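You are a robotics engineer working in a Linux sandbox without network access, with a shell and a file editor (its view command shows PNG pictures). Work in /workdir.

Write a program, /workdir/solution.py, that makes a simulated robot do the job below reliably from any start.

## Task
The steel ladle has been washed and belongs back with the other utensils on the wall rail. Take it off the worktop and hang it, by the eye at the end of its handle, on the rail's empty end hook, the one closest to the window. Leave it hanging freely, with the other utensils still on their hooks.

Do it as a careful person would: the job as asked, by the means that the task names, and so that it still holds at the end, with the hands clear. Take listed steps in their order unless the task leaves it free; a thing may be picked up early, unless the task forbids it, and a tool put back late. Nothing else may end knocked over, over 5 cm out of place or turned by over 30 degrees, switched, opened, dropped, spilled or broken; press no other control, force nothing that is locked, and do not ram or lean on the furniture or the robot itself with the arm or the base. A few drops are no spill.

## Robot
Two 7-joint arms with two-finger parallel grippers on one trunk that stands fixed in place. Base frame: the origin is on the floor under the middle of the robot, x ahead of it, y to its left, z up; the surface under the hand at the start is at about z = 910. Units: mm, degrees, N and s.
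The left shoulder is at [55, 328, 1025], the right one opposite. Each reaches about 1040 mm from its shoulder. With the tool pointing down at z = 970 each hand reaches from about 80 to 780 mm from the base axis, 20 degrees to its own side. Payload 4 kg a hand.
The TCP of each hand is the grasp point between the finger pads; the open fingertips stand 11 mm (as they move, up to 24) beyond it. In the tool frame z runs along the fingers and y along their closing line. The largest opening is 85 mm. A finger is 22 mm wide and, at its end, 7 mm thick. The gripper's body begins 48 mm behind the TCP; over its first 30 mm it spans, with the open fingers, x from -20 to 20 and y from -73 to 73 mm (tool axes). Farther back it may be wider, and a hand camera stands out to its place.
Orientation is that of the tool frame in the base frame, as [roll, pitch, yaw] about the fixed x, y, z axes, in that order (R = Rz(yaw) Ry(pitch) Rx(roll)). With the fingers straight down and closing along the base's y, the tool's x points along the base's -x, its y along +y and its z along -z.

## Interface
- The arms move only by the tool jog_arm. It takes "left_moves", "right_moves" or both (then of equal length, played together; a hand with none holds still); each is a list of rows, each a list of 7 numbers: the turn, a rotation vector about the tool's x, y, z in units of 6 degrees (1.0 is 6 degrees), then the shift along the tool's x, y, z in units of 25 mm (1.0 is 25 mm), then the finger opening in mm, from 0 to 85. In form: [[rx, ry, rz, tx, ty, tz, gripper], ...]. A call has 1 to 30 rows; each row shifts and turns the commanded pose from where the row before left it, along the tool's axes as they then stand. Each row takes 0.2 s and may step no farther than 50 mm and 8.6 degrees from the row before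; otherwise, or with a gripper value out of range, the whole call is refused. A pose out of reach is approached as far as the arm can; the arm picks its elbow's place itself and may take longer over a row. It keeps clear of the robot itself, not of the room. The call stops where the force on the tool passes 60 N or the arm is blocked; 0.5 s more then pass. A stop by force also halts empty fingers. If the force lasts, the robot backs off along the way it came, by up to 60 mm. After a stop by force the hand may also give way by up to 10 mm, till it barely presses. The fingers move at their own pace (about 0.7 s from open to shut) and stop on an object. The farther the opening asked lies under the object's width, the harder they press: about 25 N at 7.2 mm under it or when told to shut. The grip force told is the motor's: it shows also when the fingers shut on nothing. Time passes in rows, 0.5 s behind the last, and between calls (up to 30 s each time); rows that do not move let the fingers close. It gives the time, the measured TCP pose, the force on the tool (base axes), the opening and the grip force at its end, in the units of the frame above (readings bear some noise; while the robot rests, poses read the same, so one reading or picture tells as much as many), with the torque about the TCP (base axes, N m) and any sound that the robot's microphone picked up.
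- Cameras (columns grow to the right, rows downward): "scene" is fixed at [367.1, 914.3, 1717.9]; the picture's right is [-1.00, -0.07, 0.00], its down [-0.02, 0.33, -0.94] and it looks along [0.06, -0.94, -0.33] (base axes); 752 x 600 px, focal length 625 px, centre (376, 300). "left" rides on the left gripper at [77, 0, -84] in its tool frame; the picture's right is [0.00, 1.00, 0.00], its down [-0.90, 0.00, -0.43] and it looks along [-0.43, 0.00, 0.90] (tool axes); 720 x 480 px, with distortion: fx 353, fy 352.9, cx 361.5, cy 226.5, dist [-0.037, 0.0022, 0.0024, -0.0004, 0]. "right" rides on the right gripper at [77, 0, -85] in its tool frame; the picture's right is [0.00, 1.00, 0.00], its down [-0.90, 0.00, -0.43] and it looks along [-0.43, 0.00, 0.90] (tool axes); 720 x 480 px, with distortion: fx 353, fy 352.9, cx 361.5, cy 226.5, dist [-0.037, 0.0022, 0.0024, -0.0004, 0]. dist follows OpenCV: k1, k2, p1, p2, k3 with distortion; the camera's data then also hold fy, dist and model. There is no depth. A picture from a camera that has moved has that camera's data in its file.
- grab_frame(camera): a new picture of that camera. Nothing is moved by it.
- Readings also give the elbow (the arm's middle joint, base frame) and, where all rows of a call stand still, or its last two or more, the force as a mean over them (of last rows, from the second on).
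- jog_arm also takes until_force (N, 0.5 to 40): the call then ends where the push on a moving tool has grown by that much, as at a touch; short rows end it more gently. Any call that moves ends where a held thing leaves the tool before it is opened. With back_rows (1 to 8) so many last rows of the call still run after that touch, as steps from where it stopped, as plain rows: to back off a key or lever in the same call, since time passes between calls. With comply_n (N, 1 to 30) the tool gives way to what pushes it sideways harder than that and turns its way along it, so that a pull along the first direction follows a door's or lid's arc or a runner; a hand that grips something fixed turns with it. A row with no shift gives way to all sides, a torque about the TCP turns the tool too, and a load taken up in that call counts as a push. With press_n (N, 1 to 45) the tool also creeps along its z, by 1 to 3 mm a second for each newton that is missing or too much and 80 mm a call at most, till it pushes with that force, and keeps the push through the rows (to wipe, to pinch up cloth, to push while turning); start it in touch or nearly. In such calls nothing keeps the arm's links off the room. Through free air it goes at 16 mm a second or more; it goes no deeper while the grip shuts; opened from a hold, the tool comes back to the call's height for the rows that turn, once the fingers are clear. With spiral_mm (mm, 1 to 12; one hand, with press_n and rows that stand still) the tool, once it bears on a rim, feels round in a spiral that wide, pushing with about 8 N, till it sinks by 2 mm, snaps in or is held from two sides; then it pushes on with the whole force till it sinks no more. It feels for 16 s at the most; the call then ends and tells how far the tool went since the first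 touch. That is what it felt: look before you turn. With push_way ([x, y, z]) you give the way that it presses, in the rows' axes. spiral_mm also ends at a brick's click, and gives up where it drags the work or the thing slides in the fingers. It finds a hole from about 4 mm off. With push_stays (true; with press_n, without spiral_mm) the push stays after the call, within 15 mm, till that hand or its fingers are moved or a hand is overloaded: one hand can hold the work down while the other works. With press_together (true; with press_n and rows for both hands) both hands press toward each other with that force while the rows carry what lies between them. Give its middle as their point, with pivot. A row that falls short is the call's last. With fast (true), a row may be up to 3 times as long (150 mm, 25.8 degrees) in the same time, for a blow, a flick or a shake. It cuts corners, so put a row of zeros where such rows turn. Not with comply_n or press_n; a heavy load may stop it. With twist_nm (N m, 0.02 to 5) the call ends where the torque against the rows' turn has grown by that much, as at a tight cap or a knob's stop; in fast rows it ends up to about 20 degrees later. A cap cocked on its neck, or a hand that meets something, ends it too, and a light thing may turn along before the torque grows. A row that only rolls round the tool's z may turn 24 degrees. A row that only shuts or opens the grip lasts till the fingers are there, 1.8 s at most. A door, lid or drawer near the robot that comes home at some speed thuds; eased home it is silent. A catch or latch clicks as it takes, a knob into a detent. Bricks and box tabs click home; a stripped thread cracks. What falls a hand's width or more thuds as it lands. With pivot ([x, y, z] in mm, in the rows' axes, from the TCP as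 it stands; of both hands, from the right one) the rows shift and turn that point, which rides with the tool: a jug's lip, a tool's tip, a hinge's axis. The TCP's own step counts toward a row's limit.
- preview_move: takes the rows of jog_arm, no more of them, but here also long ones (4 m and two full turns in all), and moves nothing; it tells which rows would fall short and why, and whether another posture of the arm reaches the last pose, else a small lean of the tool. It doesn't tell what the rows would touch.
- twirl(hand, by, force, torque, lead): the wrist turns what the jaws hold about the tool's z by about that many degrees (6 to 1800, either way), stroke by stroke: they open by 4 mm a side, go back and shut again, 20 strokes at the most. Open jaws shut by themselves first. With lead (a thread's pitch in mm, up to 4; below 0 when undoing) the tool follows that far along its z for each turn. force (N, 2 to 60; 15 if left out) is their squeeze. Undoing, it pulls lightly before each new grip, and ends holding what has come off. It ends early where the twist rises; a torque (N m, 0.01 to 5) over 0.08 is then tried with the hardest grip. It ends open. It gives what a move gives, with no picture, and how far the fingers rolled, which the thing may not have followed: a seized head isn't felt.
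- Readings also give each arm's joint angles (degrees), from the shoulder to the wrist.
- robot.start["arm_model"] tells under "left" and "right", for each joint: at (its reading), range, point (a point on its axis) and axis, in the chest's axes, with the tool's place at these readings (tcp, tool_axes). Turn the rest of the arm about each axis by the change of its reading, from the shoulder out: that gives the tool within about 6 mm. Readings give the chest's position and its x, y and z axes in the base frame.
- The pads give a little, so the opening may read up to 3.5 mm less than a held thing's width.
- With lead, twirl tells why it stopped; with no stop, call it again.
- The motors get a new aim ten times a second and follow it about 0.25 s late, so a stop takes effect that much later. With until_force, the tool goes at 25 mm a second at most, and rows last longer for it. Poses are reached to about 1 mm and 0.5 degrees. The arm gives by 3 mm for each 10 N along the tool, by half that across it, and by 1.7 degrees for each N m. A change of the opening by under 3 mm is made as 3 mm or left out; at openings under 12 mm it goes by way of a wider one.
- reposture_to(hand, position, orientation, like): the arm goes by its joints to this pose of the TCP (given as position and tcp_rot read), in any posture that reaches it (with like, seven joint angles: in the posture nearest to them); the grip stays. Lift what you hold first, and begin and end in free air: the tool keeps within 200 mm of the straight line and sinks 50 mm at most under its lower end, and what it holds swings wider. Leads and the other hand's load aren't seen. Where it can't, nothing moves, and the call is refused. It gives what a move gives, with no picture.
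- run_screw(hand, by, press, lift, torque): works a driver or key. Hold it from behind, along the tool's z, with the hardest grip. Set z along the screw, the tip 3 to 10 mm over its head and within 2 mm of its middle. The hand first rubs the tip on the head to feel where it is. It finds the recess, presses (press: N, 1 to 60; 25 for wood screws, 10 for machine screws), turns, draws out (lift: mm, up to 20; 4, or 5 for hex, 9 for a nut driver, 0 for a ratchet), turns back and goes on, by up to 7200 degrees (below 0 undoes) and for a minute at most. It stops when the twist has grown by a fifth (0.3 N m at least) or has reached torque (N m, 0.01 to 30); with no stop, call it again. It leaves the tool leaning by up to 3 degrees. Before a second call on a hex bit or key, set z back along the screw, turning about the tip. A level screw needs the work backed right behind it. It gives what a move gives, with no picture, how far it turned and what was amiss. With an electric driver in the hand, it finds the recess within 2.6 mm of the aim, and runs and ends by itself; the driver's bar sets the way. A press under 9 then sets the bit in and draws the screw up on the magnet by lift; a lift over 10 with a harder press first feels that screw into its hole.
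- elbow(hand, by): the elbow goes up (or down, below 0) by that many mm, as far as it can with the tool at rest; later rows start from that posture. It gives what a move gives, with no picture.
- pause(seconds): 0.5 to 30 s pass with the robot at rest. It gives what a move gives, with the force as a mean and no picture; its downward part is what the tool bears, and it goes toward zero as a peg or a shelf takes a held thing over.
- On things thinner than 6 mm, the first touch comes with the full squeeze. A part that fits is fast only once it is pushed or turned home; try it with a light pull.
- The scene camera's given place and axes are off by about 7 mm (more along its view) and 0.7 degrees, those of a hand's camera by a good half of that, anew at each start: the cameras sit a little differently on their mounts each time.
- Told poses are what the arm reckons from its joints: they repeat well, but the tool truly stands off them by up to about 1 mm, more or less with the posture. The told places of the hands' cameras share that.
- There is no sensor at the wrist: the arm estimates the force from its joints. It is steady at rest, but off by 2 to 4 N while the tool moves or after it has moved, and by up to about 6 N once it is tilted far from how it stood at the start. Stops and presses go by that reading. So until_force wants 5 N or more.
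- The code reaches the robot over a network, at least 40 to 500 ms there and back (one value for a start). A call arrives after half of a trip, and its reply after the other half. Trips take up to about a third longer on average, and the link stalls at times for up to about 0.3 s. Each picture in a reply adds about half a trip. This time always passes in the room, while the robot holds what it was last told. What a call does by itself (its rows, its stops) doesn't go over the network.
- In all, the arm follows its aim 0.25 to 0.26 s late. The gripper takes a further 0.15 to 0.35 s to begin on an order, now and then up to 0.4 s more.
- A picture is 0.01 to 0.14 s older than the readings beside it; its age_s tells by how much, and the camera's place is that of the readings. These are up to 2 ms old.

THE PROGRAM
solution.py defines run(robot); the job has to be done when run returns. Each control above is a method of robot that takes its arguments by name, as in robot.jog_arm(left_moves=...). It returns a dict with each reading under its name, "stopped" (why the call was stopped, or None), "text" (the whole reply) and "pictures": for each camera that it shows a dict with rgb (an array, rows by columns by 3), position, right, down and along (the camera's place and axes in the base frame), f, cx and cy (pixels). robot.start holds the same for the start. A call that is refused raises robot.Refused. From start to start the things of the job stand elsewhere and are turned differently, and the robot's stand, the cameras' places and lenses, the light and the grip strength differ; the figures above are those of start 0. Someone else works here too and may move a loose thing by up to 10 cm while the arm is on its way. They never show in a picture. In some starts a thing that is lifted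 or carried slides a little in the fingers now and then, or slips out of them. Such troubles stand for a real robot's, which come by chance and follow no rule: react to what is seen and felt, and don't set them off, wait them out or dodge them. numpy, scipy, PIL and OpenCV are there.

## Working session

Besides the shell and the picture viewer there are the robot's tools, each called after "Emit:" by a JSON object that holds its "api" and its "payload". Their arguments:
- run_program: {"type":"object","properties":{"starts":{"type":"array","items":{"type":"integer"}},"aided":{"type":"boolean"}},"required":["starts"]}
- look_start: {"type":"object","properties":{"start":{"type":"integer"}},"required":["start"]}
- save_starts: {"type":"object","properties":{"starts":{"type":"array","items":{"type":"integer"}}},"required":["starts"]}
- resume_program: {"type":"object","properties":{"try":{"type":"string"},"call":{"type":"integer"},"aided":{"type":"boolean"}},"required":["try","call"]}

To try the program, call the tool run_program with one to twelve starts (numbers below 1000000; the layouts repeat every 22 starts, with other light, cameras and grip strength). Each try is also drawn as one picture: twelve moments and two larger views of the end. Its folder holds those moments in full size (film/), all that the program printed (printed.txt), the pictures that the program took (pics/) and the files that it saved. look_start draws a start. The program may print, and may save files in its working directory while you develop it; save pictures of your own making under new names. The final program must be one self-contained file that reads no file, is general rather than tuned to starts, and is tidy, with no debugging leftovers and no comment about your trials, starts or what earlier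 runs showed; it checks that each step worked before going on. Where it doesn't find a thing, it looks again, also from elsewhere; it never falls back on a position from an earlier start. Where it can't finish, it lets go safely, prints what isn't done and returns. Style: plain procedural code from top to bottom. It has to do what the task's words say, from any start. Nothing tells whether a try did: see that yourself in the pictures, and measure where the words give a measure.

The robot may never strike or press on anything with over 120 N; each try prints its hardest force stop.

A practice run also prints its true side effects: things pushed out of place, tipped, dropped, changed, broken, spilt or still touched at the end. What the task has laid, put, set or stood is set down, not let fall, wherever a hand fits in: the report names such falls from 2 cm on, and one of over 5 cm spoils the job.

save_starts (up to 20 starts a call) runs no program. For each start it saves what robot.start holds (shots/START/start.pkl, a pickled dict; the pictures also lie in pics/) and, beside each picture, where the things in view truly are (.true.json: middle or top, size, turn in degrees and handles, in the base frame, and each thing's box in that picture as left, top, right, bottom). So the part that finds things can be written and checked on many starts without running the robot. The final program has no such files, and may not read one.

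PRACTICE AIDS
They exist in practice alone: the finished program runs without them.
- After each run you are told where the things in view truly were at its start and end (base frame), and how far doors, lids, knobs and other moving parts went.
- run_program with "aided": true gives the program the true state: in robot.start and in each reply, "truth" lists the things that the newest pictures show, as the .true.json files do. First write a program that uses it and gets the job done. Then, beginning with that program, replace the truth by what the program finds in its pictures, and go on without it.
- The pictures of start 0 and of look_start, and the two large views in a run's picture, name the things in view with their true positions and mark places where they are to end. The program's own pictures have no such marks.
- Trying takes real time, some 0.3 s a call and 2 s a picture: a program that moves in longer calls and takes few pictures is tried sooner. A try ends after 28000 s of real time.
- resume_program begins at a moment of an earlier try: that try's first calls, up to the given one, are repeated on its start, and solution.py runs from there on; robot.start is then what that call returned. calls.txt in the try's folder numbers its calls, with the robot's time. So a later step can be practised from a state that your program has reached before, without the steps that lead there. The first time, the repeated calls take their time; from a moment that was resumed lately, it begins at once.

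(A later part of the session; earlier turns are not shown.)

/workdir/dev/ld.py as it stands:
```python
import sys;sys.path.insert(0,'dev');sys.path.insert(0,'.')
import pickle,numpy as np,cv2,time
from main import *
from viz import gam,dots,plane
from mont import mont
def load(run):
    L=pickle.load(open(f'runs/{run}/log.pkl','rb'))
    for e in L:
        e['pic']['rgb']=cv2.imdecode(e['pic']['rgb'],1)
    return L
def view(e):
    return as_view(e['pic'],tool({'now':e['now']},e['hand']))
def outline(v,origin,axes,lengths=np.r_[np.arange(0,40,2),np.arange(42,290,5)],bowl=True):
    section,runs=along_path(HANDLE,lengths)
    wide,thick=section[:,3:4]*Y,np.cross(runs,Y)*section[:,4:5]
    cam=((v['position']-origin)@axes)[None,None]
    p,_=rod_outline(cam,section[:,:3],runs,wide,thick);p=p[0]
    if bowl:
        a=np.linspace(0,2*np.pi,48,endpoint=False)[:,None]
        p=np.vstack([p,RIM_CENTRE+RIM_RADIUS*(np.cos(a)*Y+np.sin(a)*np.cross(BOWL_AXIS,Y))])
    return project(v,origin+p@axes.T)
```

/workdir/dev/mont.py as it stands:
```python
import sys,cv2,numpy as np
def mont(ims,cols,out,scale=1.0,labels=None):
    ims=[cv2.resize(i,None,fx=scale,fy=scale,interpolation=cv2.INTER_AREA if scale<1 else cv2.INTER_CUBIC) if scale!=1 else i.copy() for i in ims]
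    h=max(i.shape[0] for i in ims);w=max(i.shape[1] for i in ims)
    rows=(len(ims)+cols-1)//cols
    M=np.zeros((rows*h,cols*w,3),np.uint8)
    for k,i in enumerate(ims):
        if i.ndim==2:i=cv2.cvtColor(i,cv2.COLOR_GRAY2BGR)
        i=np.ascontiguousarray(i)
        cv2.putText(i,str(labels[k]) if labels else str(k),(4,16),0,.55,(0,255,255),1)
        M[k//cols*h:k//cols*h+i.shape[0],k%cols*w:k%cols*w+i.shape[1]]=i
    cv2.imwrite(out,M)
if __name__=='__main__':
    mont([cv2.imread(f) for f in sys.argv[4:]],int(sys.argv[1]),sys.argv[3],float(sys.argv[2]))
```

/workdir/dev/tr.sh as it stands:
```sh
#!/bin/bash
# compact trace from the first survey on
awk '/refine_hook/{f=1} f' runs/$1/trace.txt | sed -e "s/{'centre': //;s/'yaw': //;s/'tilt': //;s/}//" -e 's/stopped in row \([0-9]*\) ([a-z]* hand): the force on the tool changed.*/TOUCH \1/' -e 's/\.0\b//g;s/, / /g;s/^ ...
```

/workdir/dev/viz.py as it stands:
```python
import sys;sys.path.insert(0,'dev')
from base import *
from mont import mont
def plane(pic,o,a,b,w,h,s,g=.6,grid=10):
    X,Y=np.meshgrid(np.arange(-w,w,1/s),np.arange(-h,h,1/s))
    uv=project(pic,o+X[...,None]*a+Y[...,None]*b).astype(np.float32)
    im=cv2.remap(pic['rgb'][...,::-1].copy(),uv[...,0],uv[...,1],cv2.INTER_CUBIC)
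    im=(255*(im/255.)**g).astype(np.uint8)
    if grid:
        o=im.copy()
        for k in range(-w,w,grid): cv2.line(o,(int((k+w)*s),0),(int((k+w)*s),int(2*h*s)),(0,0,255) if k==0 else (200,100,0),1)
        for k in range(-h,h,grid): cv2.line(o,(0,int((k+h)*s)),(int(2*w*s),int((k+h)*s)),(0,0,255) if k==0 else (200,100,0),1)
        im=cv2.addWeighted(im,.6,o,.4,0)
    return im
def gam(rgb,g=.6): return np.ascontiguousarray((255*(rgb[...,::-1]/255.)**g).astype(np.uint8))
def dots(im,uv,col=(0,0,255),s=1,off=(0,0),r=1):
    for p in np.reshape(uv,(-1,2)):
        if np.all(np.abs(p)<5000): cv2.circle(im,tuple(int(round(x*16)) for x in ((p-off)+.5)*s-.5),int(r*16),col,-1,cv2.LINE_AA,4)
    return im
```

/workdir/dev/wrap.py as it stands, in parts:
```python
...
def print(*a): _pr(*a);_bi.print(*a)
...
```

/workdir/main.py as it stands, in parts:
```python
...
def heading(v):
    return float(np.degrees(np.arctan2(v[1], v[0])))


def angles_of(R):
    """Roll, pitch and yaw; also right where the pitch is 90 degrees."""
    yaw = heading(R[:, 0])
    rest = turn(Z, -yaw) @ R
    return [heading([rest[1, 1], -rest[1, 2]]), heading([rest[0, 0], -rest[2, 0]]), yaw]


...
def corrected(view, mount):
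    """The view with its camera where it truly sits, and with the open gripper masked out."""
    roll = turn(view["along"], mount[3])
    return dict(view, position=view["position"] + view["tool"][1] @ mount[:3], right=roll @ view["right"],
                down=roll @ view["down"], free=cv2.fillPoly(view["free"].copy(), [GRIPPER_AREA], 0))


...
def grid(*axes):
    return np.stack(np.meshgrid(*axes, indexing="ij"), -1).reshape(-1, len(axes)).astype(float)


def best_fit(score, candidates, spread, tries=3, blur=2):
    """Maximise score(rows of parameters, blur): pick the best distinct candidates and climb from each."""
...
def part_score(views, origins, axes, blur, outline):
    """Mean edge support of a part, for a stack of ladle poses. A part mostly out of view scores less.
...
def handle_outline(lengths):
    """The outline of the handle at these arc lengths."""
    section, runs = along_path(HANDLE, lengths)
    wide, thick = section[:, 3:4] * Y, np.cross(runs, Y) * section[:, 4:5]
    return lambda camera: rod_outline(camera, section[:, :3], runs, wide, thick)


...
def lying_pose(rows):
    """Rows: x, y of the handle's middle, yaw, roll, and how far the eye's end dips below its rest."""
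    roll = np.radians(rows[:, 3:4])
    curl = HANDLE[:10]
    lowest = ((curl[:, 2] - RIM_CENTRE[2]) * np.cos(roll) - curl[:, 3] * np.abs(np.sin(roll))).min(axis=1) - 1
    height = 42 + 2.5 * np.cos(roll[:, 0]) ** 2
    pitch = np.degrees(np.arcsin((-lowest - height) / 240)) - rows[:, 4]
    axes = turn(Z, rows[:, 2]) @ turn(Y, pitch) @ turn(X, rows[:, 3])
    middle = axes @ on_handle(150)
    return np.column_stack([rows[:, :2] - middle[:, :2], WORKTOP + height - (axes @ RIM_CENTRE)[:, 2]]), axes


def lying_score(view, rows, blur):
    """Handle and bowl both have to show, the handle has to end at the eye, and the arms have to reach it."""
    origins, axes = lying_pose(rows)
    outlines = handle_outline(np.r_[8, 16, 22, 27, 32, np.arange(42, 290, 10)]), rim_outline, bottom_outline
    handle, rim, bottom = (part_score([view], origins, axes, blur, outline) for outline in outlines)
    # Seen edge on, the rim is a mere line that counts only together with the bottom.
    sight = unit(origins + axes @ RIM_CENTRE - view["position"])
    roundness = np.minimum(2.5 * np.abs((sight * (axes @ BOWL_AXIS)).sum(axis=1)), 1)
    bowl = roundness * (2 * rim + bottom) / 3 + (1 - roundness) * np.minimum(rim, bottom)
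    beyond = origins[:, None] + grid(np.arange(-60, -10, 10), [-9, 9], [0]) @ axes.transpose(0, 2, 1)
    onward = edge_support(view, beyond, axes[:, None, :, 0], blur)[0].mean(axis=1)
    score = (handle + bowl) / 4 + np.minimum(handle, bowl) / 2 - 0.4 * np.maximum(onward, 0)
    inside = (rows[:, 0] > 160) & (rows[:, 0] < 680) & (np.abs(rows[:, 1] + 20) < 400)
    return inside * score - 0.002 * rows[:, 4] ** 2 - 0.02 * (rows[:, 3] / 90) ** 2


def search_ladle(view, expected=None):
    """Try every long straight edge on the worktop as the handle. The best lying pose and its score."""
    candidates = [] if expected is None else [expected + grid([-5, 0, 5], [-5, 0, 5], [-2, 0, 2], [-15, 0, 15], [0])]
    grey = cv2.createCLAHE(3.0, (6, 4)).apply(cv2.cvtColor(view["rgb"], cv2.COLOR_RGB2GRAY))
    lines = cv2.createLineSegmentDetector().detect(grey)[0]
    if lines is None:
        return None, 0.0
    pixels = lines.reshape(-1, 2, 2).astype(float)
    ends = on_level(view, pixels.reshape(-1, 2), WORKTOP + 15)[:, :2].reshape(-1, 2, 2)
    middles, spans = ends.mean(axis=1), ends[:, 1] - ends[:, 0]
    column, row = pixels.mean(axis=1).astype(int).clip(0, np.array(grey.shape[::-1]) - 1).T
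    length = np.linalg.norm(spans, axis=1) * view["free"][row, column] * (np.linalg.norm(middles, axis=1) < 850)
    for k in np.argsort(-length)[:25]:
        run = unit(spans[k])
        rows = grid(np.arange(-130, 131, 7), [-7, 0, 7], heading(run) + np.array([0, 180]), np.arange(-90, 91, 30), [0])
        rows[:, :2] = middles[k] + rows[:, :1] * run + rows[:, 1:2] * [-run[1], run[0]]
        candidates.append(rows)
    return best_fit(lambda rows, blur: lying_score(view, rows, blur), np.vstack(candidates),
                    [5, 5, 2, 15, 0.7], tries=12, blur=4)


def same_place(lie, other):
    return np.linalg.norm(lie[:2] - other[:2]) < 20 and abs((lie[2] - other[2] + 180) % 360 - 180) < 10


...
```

Emit:
{"api": "run_program", "payload": {"starts": [38,39,40], "aided": true}}

```text
start 38: the program ran to its end; ended at 324 s after 132 calls; force stops 0; side effects: none; picture: runs/016_start38/film.png
truly, at the start (base frame, mm): ladle middle [405.0, 9.0, 954.0], turned -95.0 degrees; left utensil rail hook top [842.0, -430.0, 1555.0], turned -90.0 degrees; dishwasher tablet middle [580.0, -191.0, 917.0], turned 90.0 degrees; greasy plate middle [650.0, 300.0, 920.0], turned 90.0 degrees; dishwasher tablet middle [580.0, -131.0, 917.0], turned 115.0 degrees; dishwasher tablet middle [580.0, -71.0, 917.0], turned 140.0 degrees
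truly, at the end (base frame, mm): ladle middle [422.0, -64.0, 926.0], turned -123.0 degrees; left utensil rail hook top [842.0, -430.0, 1555.0], turned -90.0 degrees; whisk middle [843.0, -537.0, 1412.0], turned 92.0 degrees; slotted spoon middle [842.0, -730.0, 1397.0], turned 173.0 degrees; dishwasher tablet middle [580.0, -71.0, 917.0], turned 140.0 degrees; dishwasher tablet middle [580.0, -131.0, 917.0], turned 115.0 degrees
truly, parts that move: top kitchen sink unit drawer slides from 0 (shut) to 475 (open) mm: 0 at the start, 0 to 0 on the way, 0 at the end; second kitchen sink unit drawer slides from 0 (shut) to 475 (open) mm: 0 at the start, 0 to 0 on the way, 0 at the end; third kitchen sink unit drawer slides from 0 (shut) to 475 (open) mm: 0 at the start, 0 to 0 on the way, 0 at the end; kitchen window handle turns from 0 (shut) to 90 (open) degrees: 0 at the start, 0 to 0 on the way, 0 at the end
empty hook check False
Not done: the ladle doesn't hang on the end hook.

start 39: the program ran to its end; ended at 427 s after 185 calls; force stops 0; side effects: none; picture: runs/016_start39/film.png
truly, at the start (base frame, mm): ladle middle [411.0, -40.0, 954.0], turned -24.0 degrees; left utensil rail hook top [892.0, -430.0, 1555.0], turned -90.0 degrees; dishwasher tablet middle [630.0, -191.0, 917.0], turned 90.0 degrees; dishwasher tablet middle [630.0, -131.0, 917.0], turned 115.0 degrees; greasy plate middle [700.0, 300.0, 920.0], turned 90.0 degrees; dishwasher tablet middle [630.0, -71.0, 917.0], turned 140.0 degrees
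truly, at the end (base frame, mm): ladle middle [896.0, -413.0, 1405.0], turned -77.0 degrees; left utensil rail hook top [892.0, -430.0, 1555.0], turned -90.0 degrees; whisk middle [893.0, -537.0, 1412.0], turned 92.0 degrees; slotted spoon middle [892.0, -730.0, 1397.0], turned 173.0 degrees
truly, parts that move: kitchen window handle turns from 0 (shut) to 90 (open) degrees: 0 at the start, 0 to 0 on the way, 0 at the end
empty hook check False
   push [11. -1. 31.] False
   eye [9.8 0.9 3.5]
Done: the ladle hangs on the end hook.

start 40: the program ran to its end; ended at 445 s after 197 calls; force stops 0; side effects: none; picture: runs/016_start40/film.png
truly, at the start (base frame, mm): ladle middle [463.0, -91.0, 954.0], turned 124.0 degrees; left utensil rail hook top [892.0, -430.0, 1555.0], turned -90.0 degrees; dishwasher tablet middle [630.0, -191.0, 917.0], turned 90.0 degrees; dishwasher tablet middle [630.0, -131.0, 917.0], turned 115.0 degrees; greasy plate middle [700.0, 300.0, 920.0], turned 90.0 degrees; dishwasher tablet middle [630.0, -71.0, 917.0], turned 140.0 degrees
truly, at the end (base frame, mm): ladle middle [891.0, -412.0, 1405.0], turned -95.0 degrees; left utensil rail hook top [892.0, -430.0, 1555.0], turned -90.0 degrees; whisk middle [893.0, -537.0, 1412.0], turned 92.0 degrees; slotted spoon middle [892.0, -730.0, 1397.0], turned 173.0 degrees
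truly, parts that move: kitchen window handle turns from 0 (shut) to 90 (open) degrees: 0 at the start, 0 to 0 on the way, 0 at the end
empty hook check False
   push [ 2.3  0.7 28.4] True
   eye [-0.8  0.3  1.7]
Done: the ladle hangs on the end hook.
```

```bash
cd /workdir && dev/tr.sh 016_start38 | sed -e 's/ F \[.*\]//' | cut -c1-130 | awk '/hand_over False/{f=1} /is_hanging|fit_held/{print;next} f'
```

```text
fit_held [[843.39 -414.83 1552.12] [173.6 78.4 -93.8] 0.03] 0.5s
is_hanging False 23.6s
fit_held [[560.51 49.86 1389.36] [176.4 78.1 -48.9] 0] 0.4s
hand_over False 146.6s
#49 115.6 rep r [531.8 -249.2 1372.2] [-17 -4 6 122 62 -70 -55] w 85.1
#50 118.5 rep r [559.5 -449.8 1479.8] [-29 -12 2 104 69 -33 -71] w 85.1
#51 121.8 rep l [632 42.4 1125.9] [23 14 -3 108 26 -4 -9] w 12.8
#52 125.6 rep l [458.2 24.9 1122.6] [40 6 -6 95 17 51 -2] w 12.8
#53 128.5 rep l [402.7 20.8 1074.3] [41 22 -2 74 1 85 27] w 12.8
#54 132.9 jog l [402.3 20.8 984.3] [40 25 -3 87 2 70 26] w 12.8
#55 139.2 jog l [402.9 19.4 934.3] [40 28 -3 91 2 62 26] w 12.8 TOUCH 28
#56 140.3 jog l [403 19.4 935.8] [40 28 -3 91 2 62 26] w 12.8
#57 142.1 jog l [403 19.3 935.9] [40 28 -3 91 2 62 26] w 28.8
#58 144.2 jog l [403 18.4 981] [40 25 -3 86 2 70 26] w 28.8
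#59 146.1 jog l [403.2 18.4 1040.5] [40 23 -4 79 2 79 26] w 85.1
lay_down None 131.5s
#60 148.5 rep l [355 61.1 1185.6] [41 -1 -2 85 0 78 -1] w 85.1
#61 pic 12 left [411 2 954] 110 0
search_ladle [[411.65 -1.01 110.03 0.3 0.23] 0.43] 1.3s
find_ladle [411.65 -1.01 110.03 0.3 0.23] 11.6s
#62 152.8 rep l [411.7 -1.1 1035.1] [42 25 -2 77 1 79 26] w 85.1
#63 pic 13 left [411 2 954] 110 0
search_ladle [[409.44 0.67 110.97 3.92 2.23] 0.5] 1.2s
#64 155.9 rep l [401.5 21 1014.5] [41 22 -2 84 1 73 27] w 85.1
#65 158.2 jog l [401.8 21 1014.4] [41 22 -2 84 1 73 27] w 28.1
#66 161.6 jog l [401.8 21.2 950.6] [40 26 -2 92 1 63 26] w 28.1
#67 166.1 jog l [401.7 21.5 933.5] [40 27 -2 93 1 60 26] w 28.1 TOUCH 18
#68 167.1 jog l [401.7 21.4 934.3] [40 27 -2 93 1 60 26] w 28.1
#69 169 jog l [401.8 21.4 934.4] [40 27 -2 93 1 60 26] w 12.8
#70 171.4 jog l [401.1 21.2 1044.2] [40 21 -3 80 1 78 26] w 12.8
pinch_and_lift True 55.8s
pick_up True 72.8s
#71 173.6 rep l [429.7 49.9 1130.3] [37 21 0 65 0 94 5] w 12.8
#72 176.8 rep l [510.3 44.7 1200.2] [27 3 0 88 -13 50 20] w 12.8
#73 180.3 rep l [635.5 98.3 1198.3] [22 6 0 106 0 0 9] w 12.8
#74 184.1 rep l [569.7 34.7 1219.5] [13 9 -5 125 33 -48 -22] w 12.8
#75 187.2 rep r [549.6 -260.3 1372.5] [-23 -1 4 113 73 -72 -62] w 85.1
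REFUSED reposture_to right [ -4.  28.  -4. 117.  60. -97. -32.] it found no way there; nothing moved
#77 189.3 rep r [545.4 -166.2 1318.5] [-17 12 -2 117 67 -84 -47] w 85.1
#78 191.2 rep r [540.3 -71.5 1264.6] [-5 28 -6 117 60 -96 -31] w 85.1
#79 pic 14 right [557 49 1241] 71 90
#80 194.2 rep r [509.6 -52.5 1264.8] [11 19 -3 136 31 -92 -13] w 85.1
#81 pic 15 right [557 49 1241] 71 90
fit_held [[569.78 38.93 1392.85] [176.1 82.9 -49.8] 0.6] 0.4s
#82 196.7 jog r [542.2 -5.8 1291.9] [18 18 -5 126 24 -80 -6] w 45.2
#83 199.5 jog r [573.4 27.9 1311.1] [20 20 -6 118 22 -73 -6] w 45.2
#84 201.8 jog r [573.4 27.6 1311] [20 20 -6 118 22 -73 -6] w 4
#85 pic 16 right [557 48 1241] 83 90
fit_held [[571.68 39.67 1393.18] [174.9 83.2 -50.8] 0.7] 0.2s
see_in_right True 3.5s
#86 204.6 jog l [569.9 34.8 1220.1] [12 10 -5 125 33 -49 -22] w 49.7
#87 206 jog l [532.7 68.9 1219.9] [9 4 -4 132 38 -53 -25] w 49.7
#88 208.8 jog l [510.5 87.4 1358.8] [13 -11 3 116 68 -35 -64] w 85.1
#89 pic 17 left [558 48 1241] 34 90
#90 pic 18 right [558 48 1241] 33 90
fit_held [[568 36.35 1391.27] [178.9 83.3 -46.6] 0.55] 0.5s
see_in_right True 4.2s
#91 214.1 rep l [598.7 290.8 1352.3] [5 -11 -1 107 39 4 -37] w 85.1
#92 218 rep l [423.3 248.7 1253.2] [6 -18 -26 102 34 63 -50] w 85.1
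#93 221.6 rep l [380.2 330.4 1199.7] [2 -10 2 89 0 86 0] w 85.1
hand_over True 252.9s
#94 223.8 rep r [619.9 -260.2 1380] [3 5 4 122 16 -63 -15] w 3.6
#95 226.8 rep r [764.9 -433 1503.5] [-16 16 2 78 42 -32 -33] w 3.6
#96 pic 19 right [761 -414 1428] -119 95
fit_held [[772.77 -416.38 1579.78] [160.7 77.4 -108.7] 0] 0.3s
see_in_right False 3.1s
#97 230.5 rep r [620.2 -260.5 1380.5] [-6 5 -6 122 16 -62 -14] w 3.6
hang False 46.8s
#98 233.9 rep r [558.3 -152.5 1275.9] [11 -8 -14 124 -26 -22 29] w 3.6
#99 236.7 rep r [621.4 -55 1130.2] [23 12 -2 102 -9 13 25] w 3.6
#100 239.6 rep r [434.5 64 1068.2] [35 16 -4 91 -18 50 40] w 3.6
#101 244.4 jog r [434.2 63.2 977.8] [33 21 -7 101 -21 35 46] w 3.6
#102 250 jog r [434.2 64.5 936.5] [33 24 -7 105 -23 29 49] w 3.6 TOUCH 23
#103 251.1 jog r [434.9 64.2 938.1] [33 24 -7 105 -24 28 50] w 3.6
#104 252.9 jog r [434.7 64.8 937.6] [32 24 -8 105 -24 28 50] w 20
#105 254.9 jog r [427.3 44.2 977.4] [31 19 -7 105 -23 34 50] w 20
#106 256.9 jog r [427.4 44.2 1037.3] [32 15 -6 98 -20 44 44] w 85.1
lay_down None 121.8s
#107 260.9 rep r [672.1 -309.5 1285.8] [9 1 6 101 17 5 -6] w 85.1
#108 265 rep r [559.6 -450.1 1480.2] [-28 -12 2 104 68 -33 -70] w 85.1
#109 267.7 rep l [382.5 100.1 1185.4] [31 -2 -4 85 0 78 -1] w 85.1
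#110 pic 20 left [378 13 937] -118 89
search_ladle [[409.4 -3.03 248.49 83.06 0.08] 0.43] 1.3s
find_ladle [409.4 -3.03 248.49 83.06 0.08] 10.9s
#111 273.5 rep l [395.5 48 1109.7] [36 10 -4 84 1 77 -58] w 85.1
#112 277.3 rep l [409.3 -3.2 1034.9] [44 24 1 77 0 78 -112] w 85.1
#113 pic 21 left [422 -64 926] -123 158
search_ladle [[437.33 -76.86 -114.13 50.9 0.06] 0.2] 1.4s
pick_up False 32.5s
#114 283.1 rep l [385.8 18.3 1110.2] [42 12 -3 81 1 77 -57] w 85.1
#115 286.9 rep l [362.7 40.2 1185.4] [40 2 -3 82 0 78 -1] w 85.1
#116 pic 22 left [422 -64 926] -123 158
search_ladle [[232.95 78.76 87.61 -59.73 -2.09] 0.25] 1.3s
#117 291.2 rep l [158.5 104.6 1185.5] [72 -22 -1 100 5 84 -18] w 85.1
#118 pic 23 left [422 -64 926] -123 158
search_ladle [[214.59 36.54 269.58 -55.38 0.86] 0.24] 1.2s
#119 295.2 rep l [330.3 -10.2 1185.3] [54 4 3 80 0 78 0] w 85.1
#120 pic 24 left [422 -64 926] -123 158
search_ladle [[435.16 -81.7 -114.96 33.05 0.27] 0.25] 1.2s
#121 298.5 rep l [358.6 -66 1185.9] [56 12 2 70 1 80 -6] w 85.1
#122 pic 25 left [422 -64 926] -123 158
search_ladle [[431.46 -71.93 240.86 10.47 -1.37] 0.23] 1.3s
#123 302.4 rep l [338.9 -184.3 1185.6] [60 26 -2 50 1 86 -1] w 85.1
#124 pic 26 left [422 -64 926] -123 158
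search_ladle [[228.44 -352.63 -90.8 68.77 -0.12] 0.2] 1.4s
#125 307.5 rep l [294.5 191.4 1185.9] [30 -18 0 98 0 82 -1] w 85.1
#126 pic 27 left [422 -64 926] -123 158
search_ladle [[224.92 181.81 272.02 49.07 0.03] 0.2] 1.4s
#127 313.2 rep l [494.5 -105.8 1186.1] [44 32 -2 40 1 90 -1] w 85.1
#128 pic 28 left [422 -64 926] -123 158
search_ladle [[416.53 -69.31 -128.53 -21.51 0.31] 0.22] 1.4s
#129 317.9 rep l [480 172.6 1185.9] [25 5 5 78 0 78 0] w 85.1
#130 pic 29 left [422 -64 926] -123 158
search_ladle [[444.88 -49.62 -117.46 56.16 -0.17] 0.2] 1.3s
#131 323 rep l [232 -43 1185.9] [47 1 -18 83 1 78 -2] w 85.1
#132 pic 30 left [422 -64 926] -123 158
search_ladle [[435.76 -99.09 248.38 50.8 -0.77] 0.2] 1.2s
find_ladle None 176.7s
Not done: the ladle doesn't hang on the end hook.
```

View /workdir/runs/016_start38/film.png

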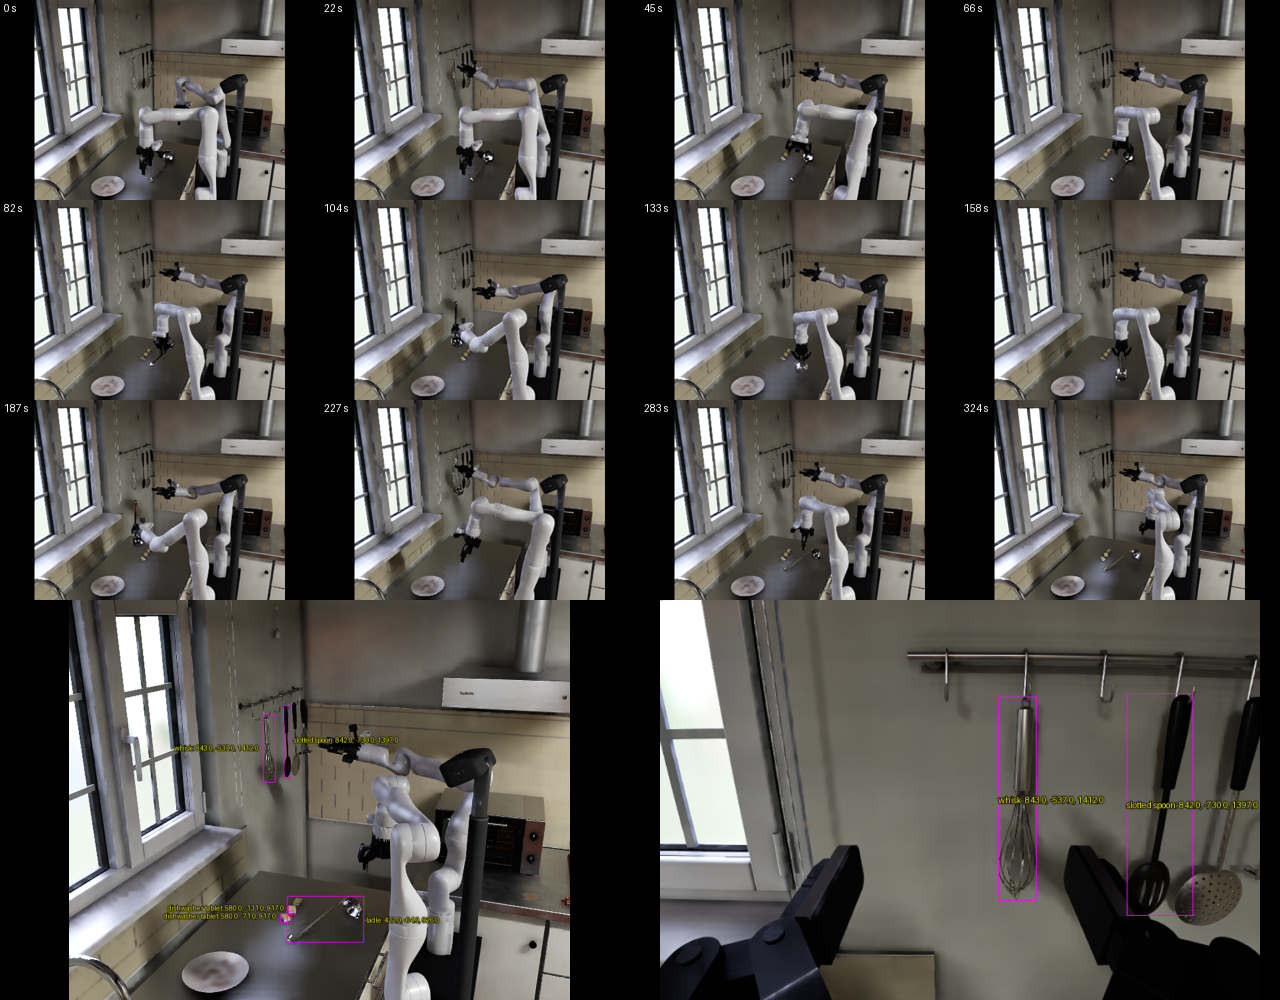

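```bash
cd /workdir && python3 - <<'E'
s=open('main.py').read()
s=s.replace("height = 42 + 2.5 * np.cos(roll[:, 0]) ** 2","height = 42 + 2.5 * np.cos(roll[:, 0]) ** 3")
s=s.replace("- 0.02 * (rows[:, 3] / 90) ** 2","- 0.02 * (1 - np.cos(np.radians(rows[:, 3])))")
s=s.replace("""        rows = grid(np.arange(-130, 131, 7), [-7, 0, 7], heading(run) + np.array([0, 180]), np.arange(-90, 91, 30), [0])
""","""        rows = grid(np.arange(-130, 131, 7), [-7, 0, 7], [heading(run), heading(-run)], np.arange(-150, 181, 30), [0])
""")
s=s.replace("""    return best_fit(lambda rows, blur: lying_score(view, rows, blur), np.vstack(candidates),
                    [5, 5, 2, 15, 0.7], tries=12, blur=4)
""","""    lie, quality = best_fit(lambda rows, blur: lying_score(view, rows, blur), np.vstack(candidates),
                            [5, 5, 2, 15, 0.7], tries=12, blur=4)
    lie[3] = wrapped(lie[3])
    return lie, quality
""")
s=s.replace("abs((lie[2] - other[2] + 180) % 360 - 180) < 10","abs(wrapped(lie[2] - other[2])) < 10")
s=s.replace('''def angles_of(R):''','''def wrapped(degrees):
    return (degrees + 180) % 360 - 180


def angles_of(R):''')
open('main.py','w').write(s)
E
time python3 dev/t8.py 012 013 014 015 016
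```

```text
survey true 127 [0.22 0.31 0.34 0.38 0.44 0.5 ]
  false [0.15 0.16 0.17 0.17 0.18 0.19 0.19 0.2  0.2  0.2  0.2  0.2  0.2  0.2  0.21 0.22 0.22 0.23 0.23 0.23 0.23 0.23 0.23 0.23 0.23 0.24 0.24 0.25 0.25 0.27 0.27 0.3  0.31 0.32]
hover true 94 [0.25 0.32 0.41 0.46 0.5  0.55]
  false [0.15 0.2  0.22 0.26 0.27 0.29]
012_start0 5 H True ########### 0.33 [369. -14.  17.  59.   0.] [[377.0, -40.0, 945.0], 12.0, 52]
012_start1 1 S True ########... 0.31 [ 448. -178.  110.   -1.    1.] [[446.0, -176.0, 954.0], 110.0, 0]
012_start1 4 S True .....###### 0.3 [ 452. -178.  109.   -6.   -1.] [[446.0, -176.0, 954.0], 110.0, 0]
012_start18 1 S True ######..... 0.25 [455. -92. 125.   9.   1.] [[463.0, -91.0, 954.0], 124.0, 0]
012_start2 0 S False ########... 0.3 [ 257. -207.  154.  -37.    0.] [[291.0, -232.0, 954.0], -26.0, 0]
012_start20 5 H True #########.. 0.35 [ 404. -111.  -77.    1.   -0.] [[403.0, -112.0, 954.0], -77.0, 0]
012_start4 4 S True #......###. 0.27 [276.  81.  94. -13.   0.] [[269.0, 83.0, 954.0], 96.0, 0]
012_start8 4 S True ##......### 0.34 [319.  31. -97.  12.  -1.] [[310.0, 28.0, 954.0], -98.0, 0]
012_start9 0 S False ########... 0.31 [ 358. -199. -169.  -43.   -0.] [[372.0, -197.0, 954.0], 6.0, 0]
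013_start23 6 S True .....###### 0.34 [ 442. -176.  111.    5.    3.] [[446.0, -176.0, 954.0], 110.0, 0]
013_start24 6 S False ########... 0.32 [ 262. -202.  151.  -65.    0.] [[291.0, -232.0, 954.0], -26.0, 0]
014_start26 6 S True ##########. 0.34 [272.  83.  96.  -3.  -1.] [[269.0, 83.0, 954.0], 96.0, 0]
014_start33 7 H True .########## 0.31 [ 423. -119. -156.   55.    1.] [[413.0, -93.0, 945.0], -161.0, 52]
014_start35 7 H True .#####....# 0.26 [ 418. -281. -159.   29.   -1.] [[408.0, -268.0, 950.0], -162.0, 28]
014_start36 7 H True ....####... 0.25 [ 362. -305. -177.   37.   -0.] [[360.0, -298.0, 952.0], 179.0, 15]
014_start36 9 S True ########### 0.33 [ 359. -326.  176.  -49.    1.] [[361.0, -350.0, 946.0], -180.0, 56]
014_start36 11 S True ########### 0.34 [ 360. -325.  176.  -50.    1.] [[361.0, -350.0, 946.0], -180.0, 56]
014_start36 12 S True ########### 0.33 [ 359. -323.  176.  -53.    1.] [[361.0, -350.0, 946.0], -180.0, 56]
014_start36 14 S True ########### 0.33 [ 359. -321.  177.  -54.   -1.] [[361.0, -350.0, 946.0], -180.0, 56]
014_start36 18 S True ########### 0.35 [ 357. -319.  178.  -52.    0.] [[361.0, -350.0, 946.0], -180.0, 56]
014_start36 21 S True ########### 0.35 [ 357. -324.  177.  -65.   -0.] [[361.0, -350.0, 946.0], -180.0, 56]
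016_start38 21 H True ########### 0.29 [ 437.  -57. -121.  162.   -1.] [[422.0, -64.0, 926.0], -123.0, 158]
016_start38 22 S False ########### 0.24 [231.  78.  88. -53.  -1.] [[422.0, -64.0, 926.0], -123.0, 158]
016_start38 24 S True ########### 0.24 [ 435.  -82. -115.   33.    0.] [[422.0, -64.0, 926.0], -123.0, 158]
016_start38 25 S True ########### 0.22 [ 431.  -72. -119.   10.   -1.] [[422.0, -64.0, 926.0], -123.0, 158]
016_start38 28 S True .#######... 0.22 [ 417.  -69. -129.  -21.    0.] [[422.0, -64.0, 926.0], -123.0, 158]
016_start38 29 S True ########### 0.27 [ 439.  -61. -121.  165.   -1.] [[422.0, -64.0, 926.0], -123.0, 158]
016_start38 30 S False ########### 0.2 [ 436. -100. -112.   50.   -0.] [[422.0, -64.0, 926.0], -123.0, 158]
016_start39 9 H True .########## 0.28 [ 409. -103.  -38.  -25.    1.] [[419.0, -94.0, 950.0], -36.0, 32]
016_start40 10 H False ##########. 0.29 [ 439. -190.  130.  -73.    0.] [[375.0, -164.0, 946.0], 139.0, 56]
real	3m48.672s
user	6m50.878s
sys	0m29.705s
```

```bash
cd /workdir && cat > dev/t15.py <<'E'
from ld import *
run=sys.argv[1];idx=[int(i) for i in sys.argv[2].split(',')];x0=np.array(eval(sys.argv[3]),float)
L=load(run);ims=[]
for i in idx:
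    e=L[i];v=corrected(view(e),e['mount'][e['hand']]);im=gam(v['rgb'])
    lie,q=best_fit(lambda rows,blur:lying_score(v,rows,blur),x0+grid([-6,0,6],[-6,0,6],[-2,0,2],[-10,0,10],[-1,0,1]),[4,4,2,8,.7])
    o,a=lying_pose(lie[None])
    print(i,lie.round(1),round(q,2),[part_score([v],o,a,0,f).round(2) for f in(handle_outline(np.arange(10,290,10)),rim_outline,bottom_outline)])
    dots(im,outline(v,o[0],a[0]));ims.append(im)
mont(ims,2,'pics/a.png',labels=idx)
E
python3 dev/t15.py 016_start38 21,22,24,29 "[438,-59,-121,162,0]"
```

```text
21 [ 436.8  -56.5 -120.5  161.7   -0.9] 0.29 [array([0.42]), array([0.47]), array([0.])]
22 [ 439.2  -60.9 -121.1  170.     1. ] 0.21 [array([0.49]), array([0.2]), array([0.2])]
24 [ 436.1  -64.3 -119.5  150.5   -2.8] 0.19 [array([0.46]), array([0.19]), array([0.18])]
29 [ 438.6  -60.9 -120.9  165.5   -0.5] 0.27 [array([0.43]), array([0.39]), array([0.])]
```

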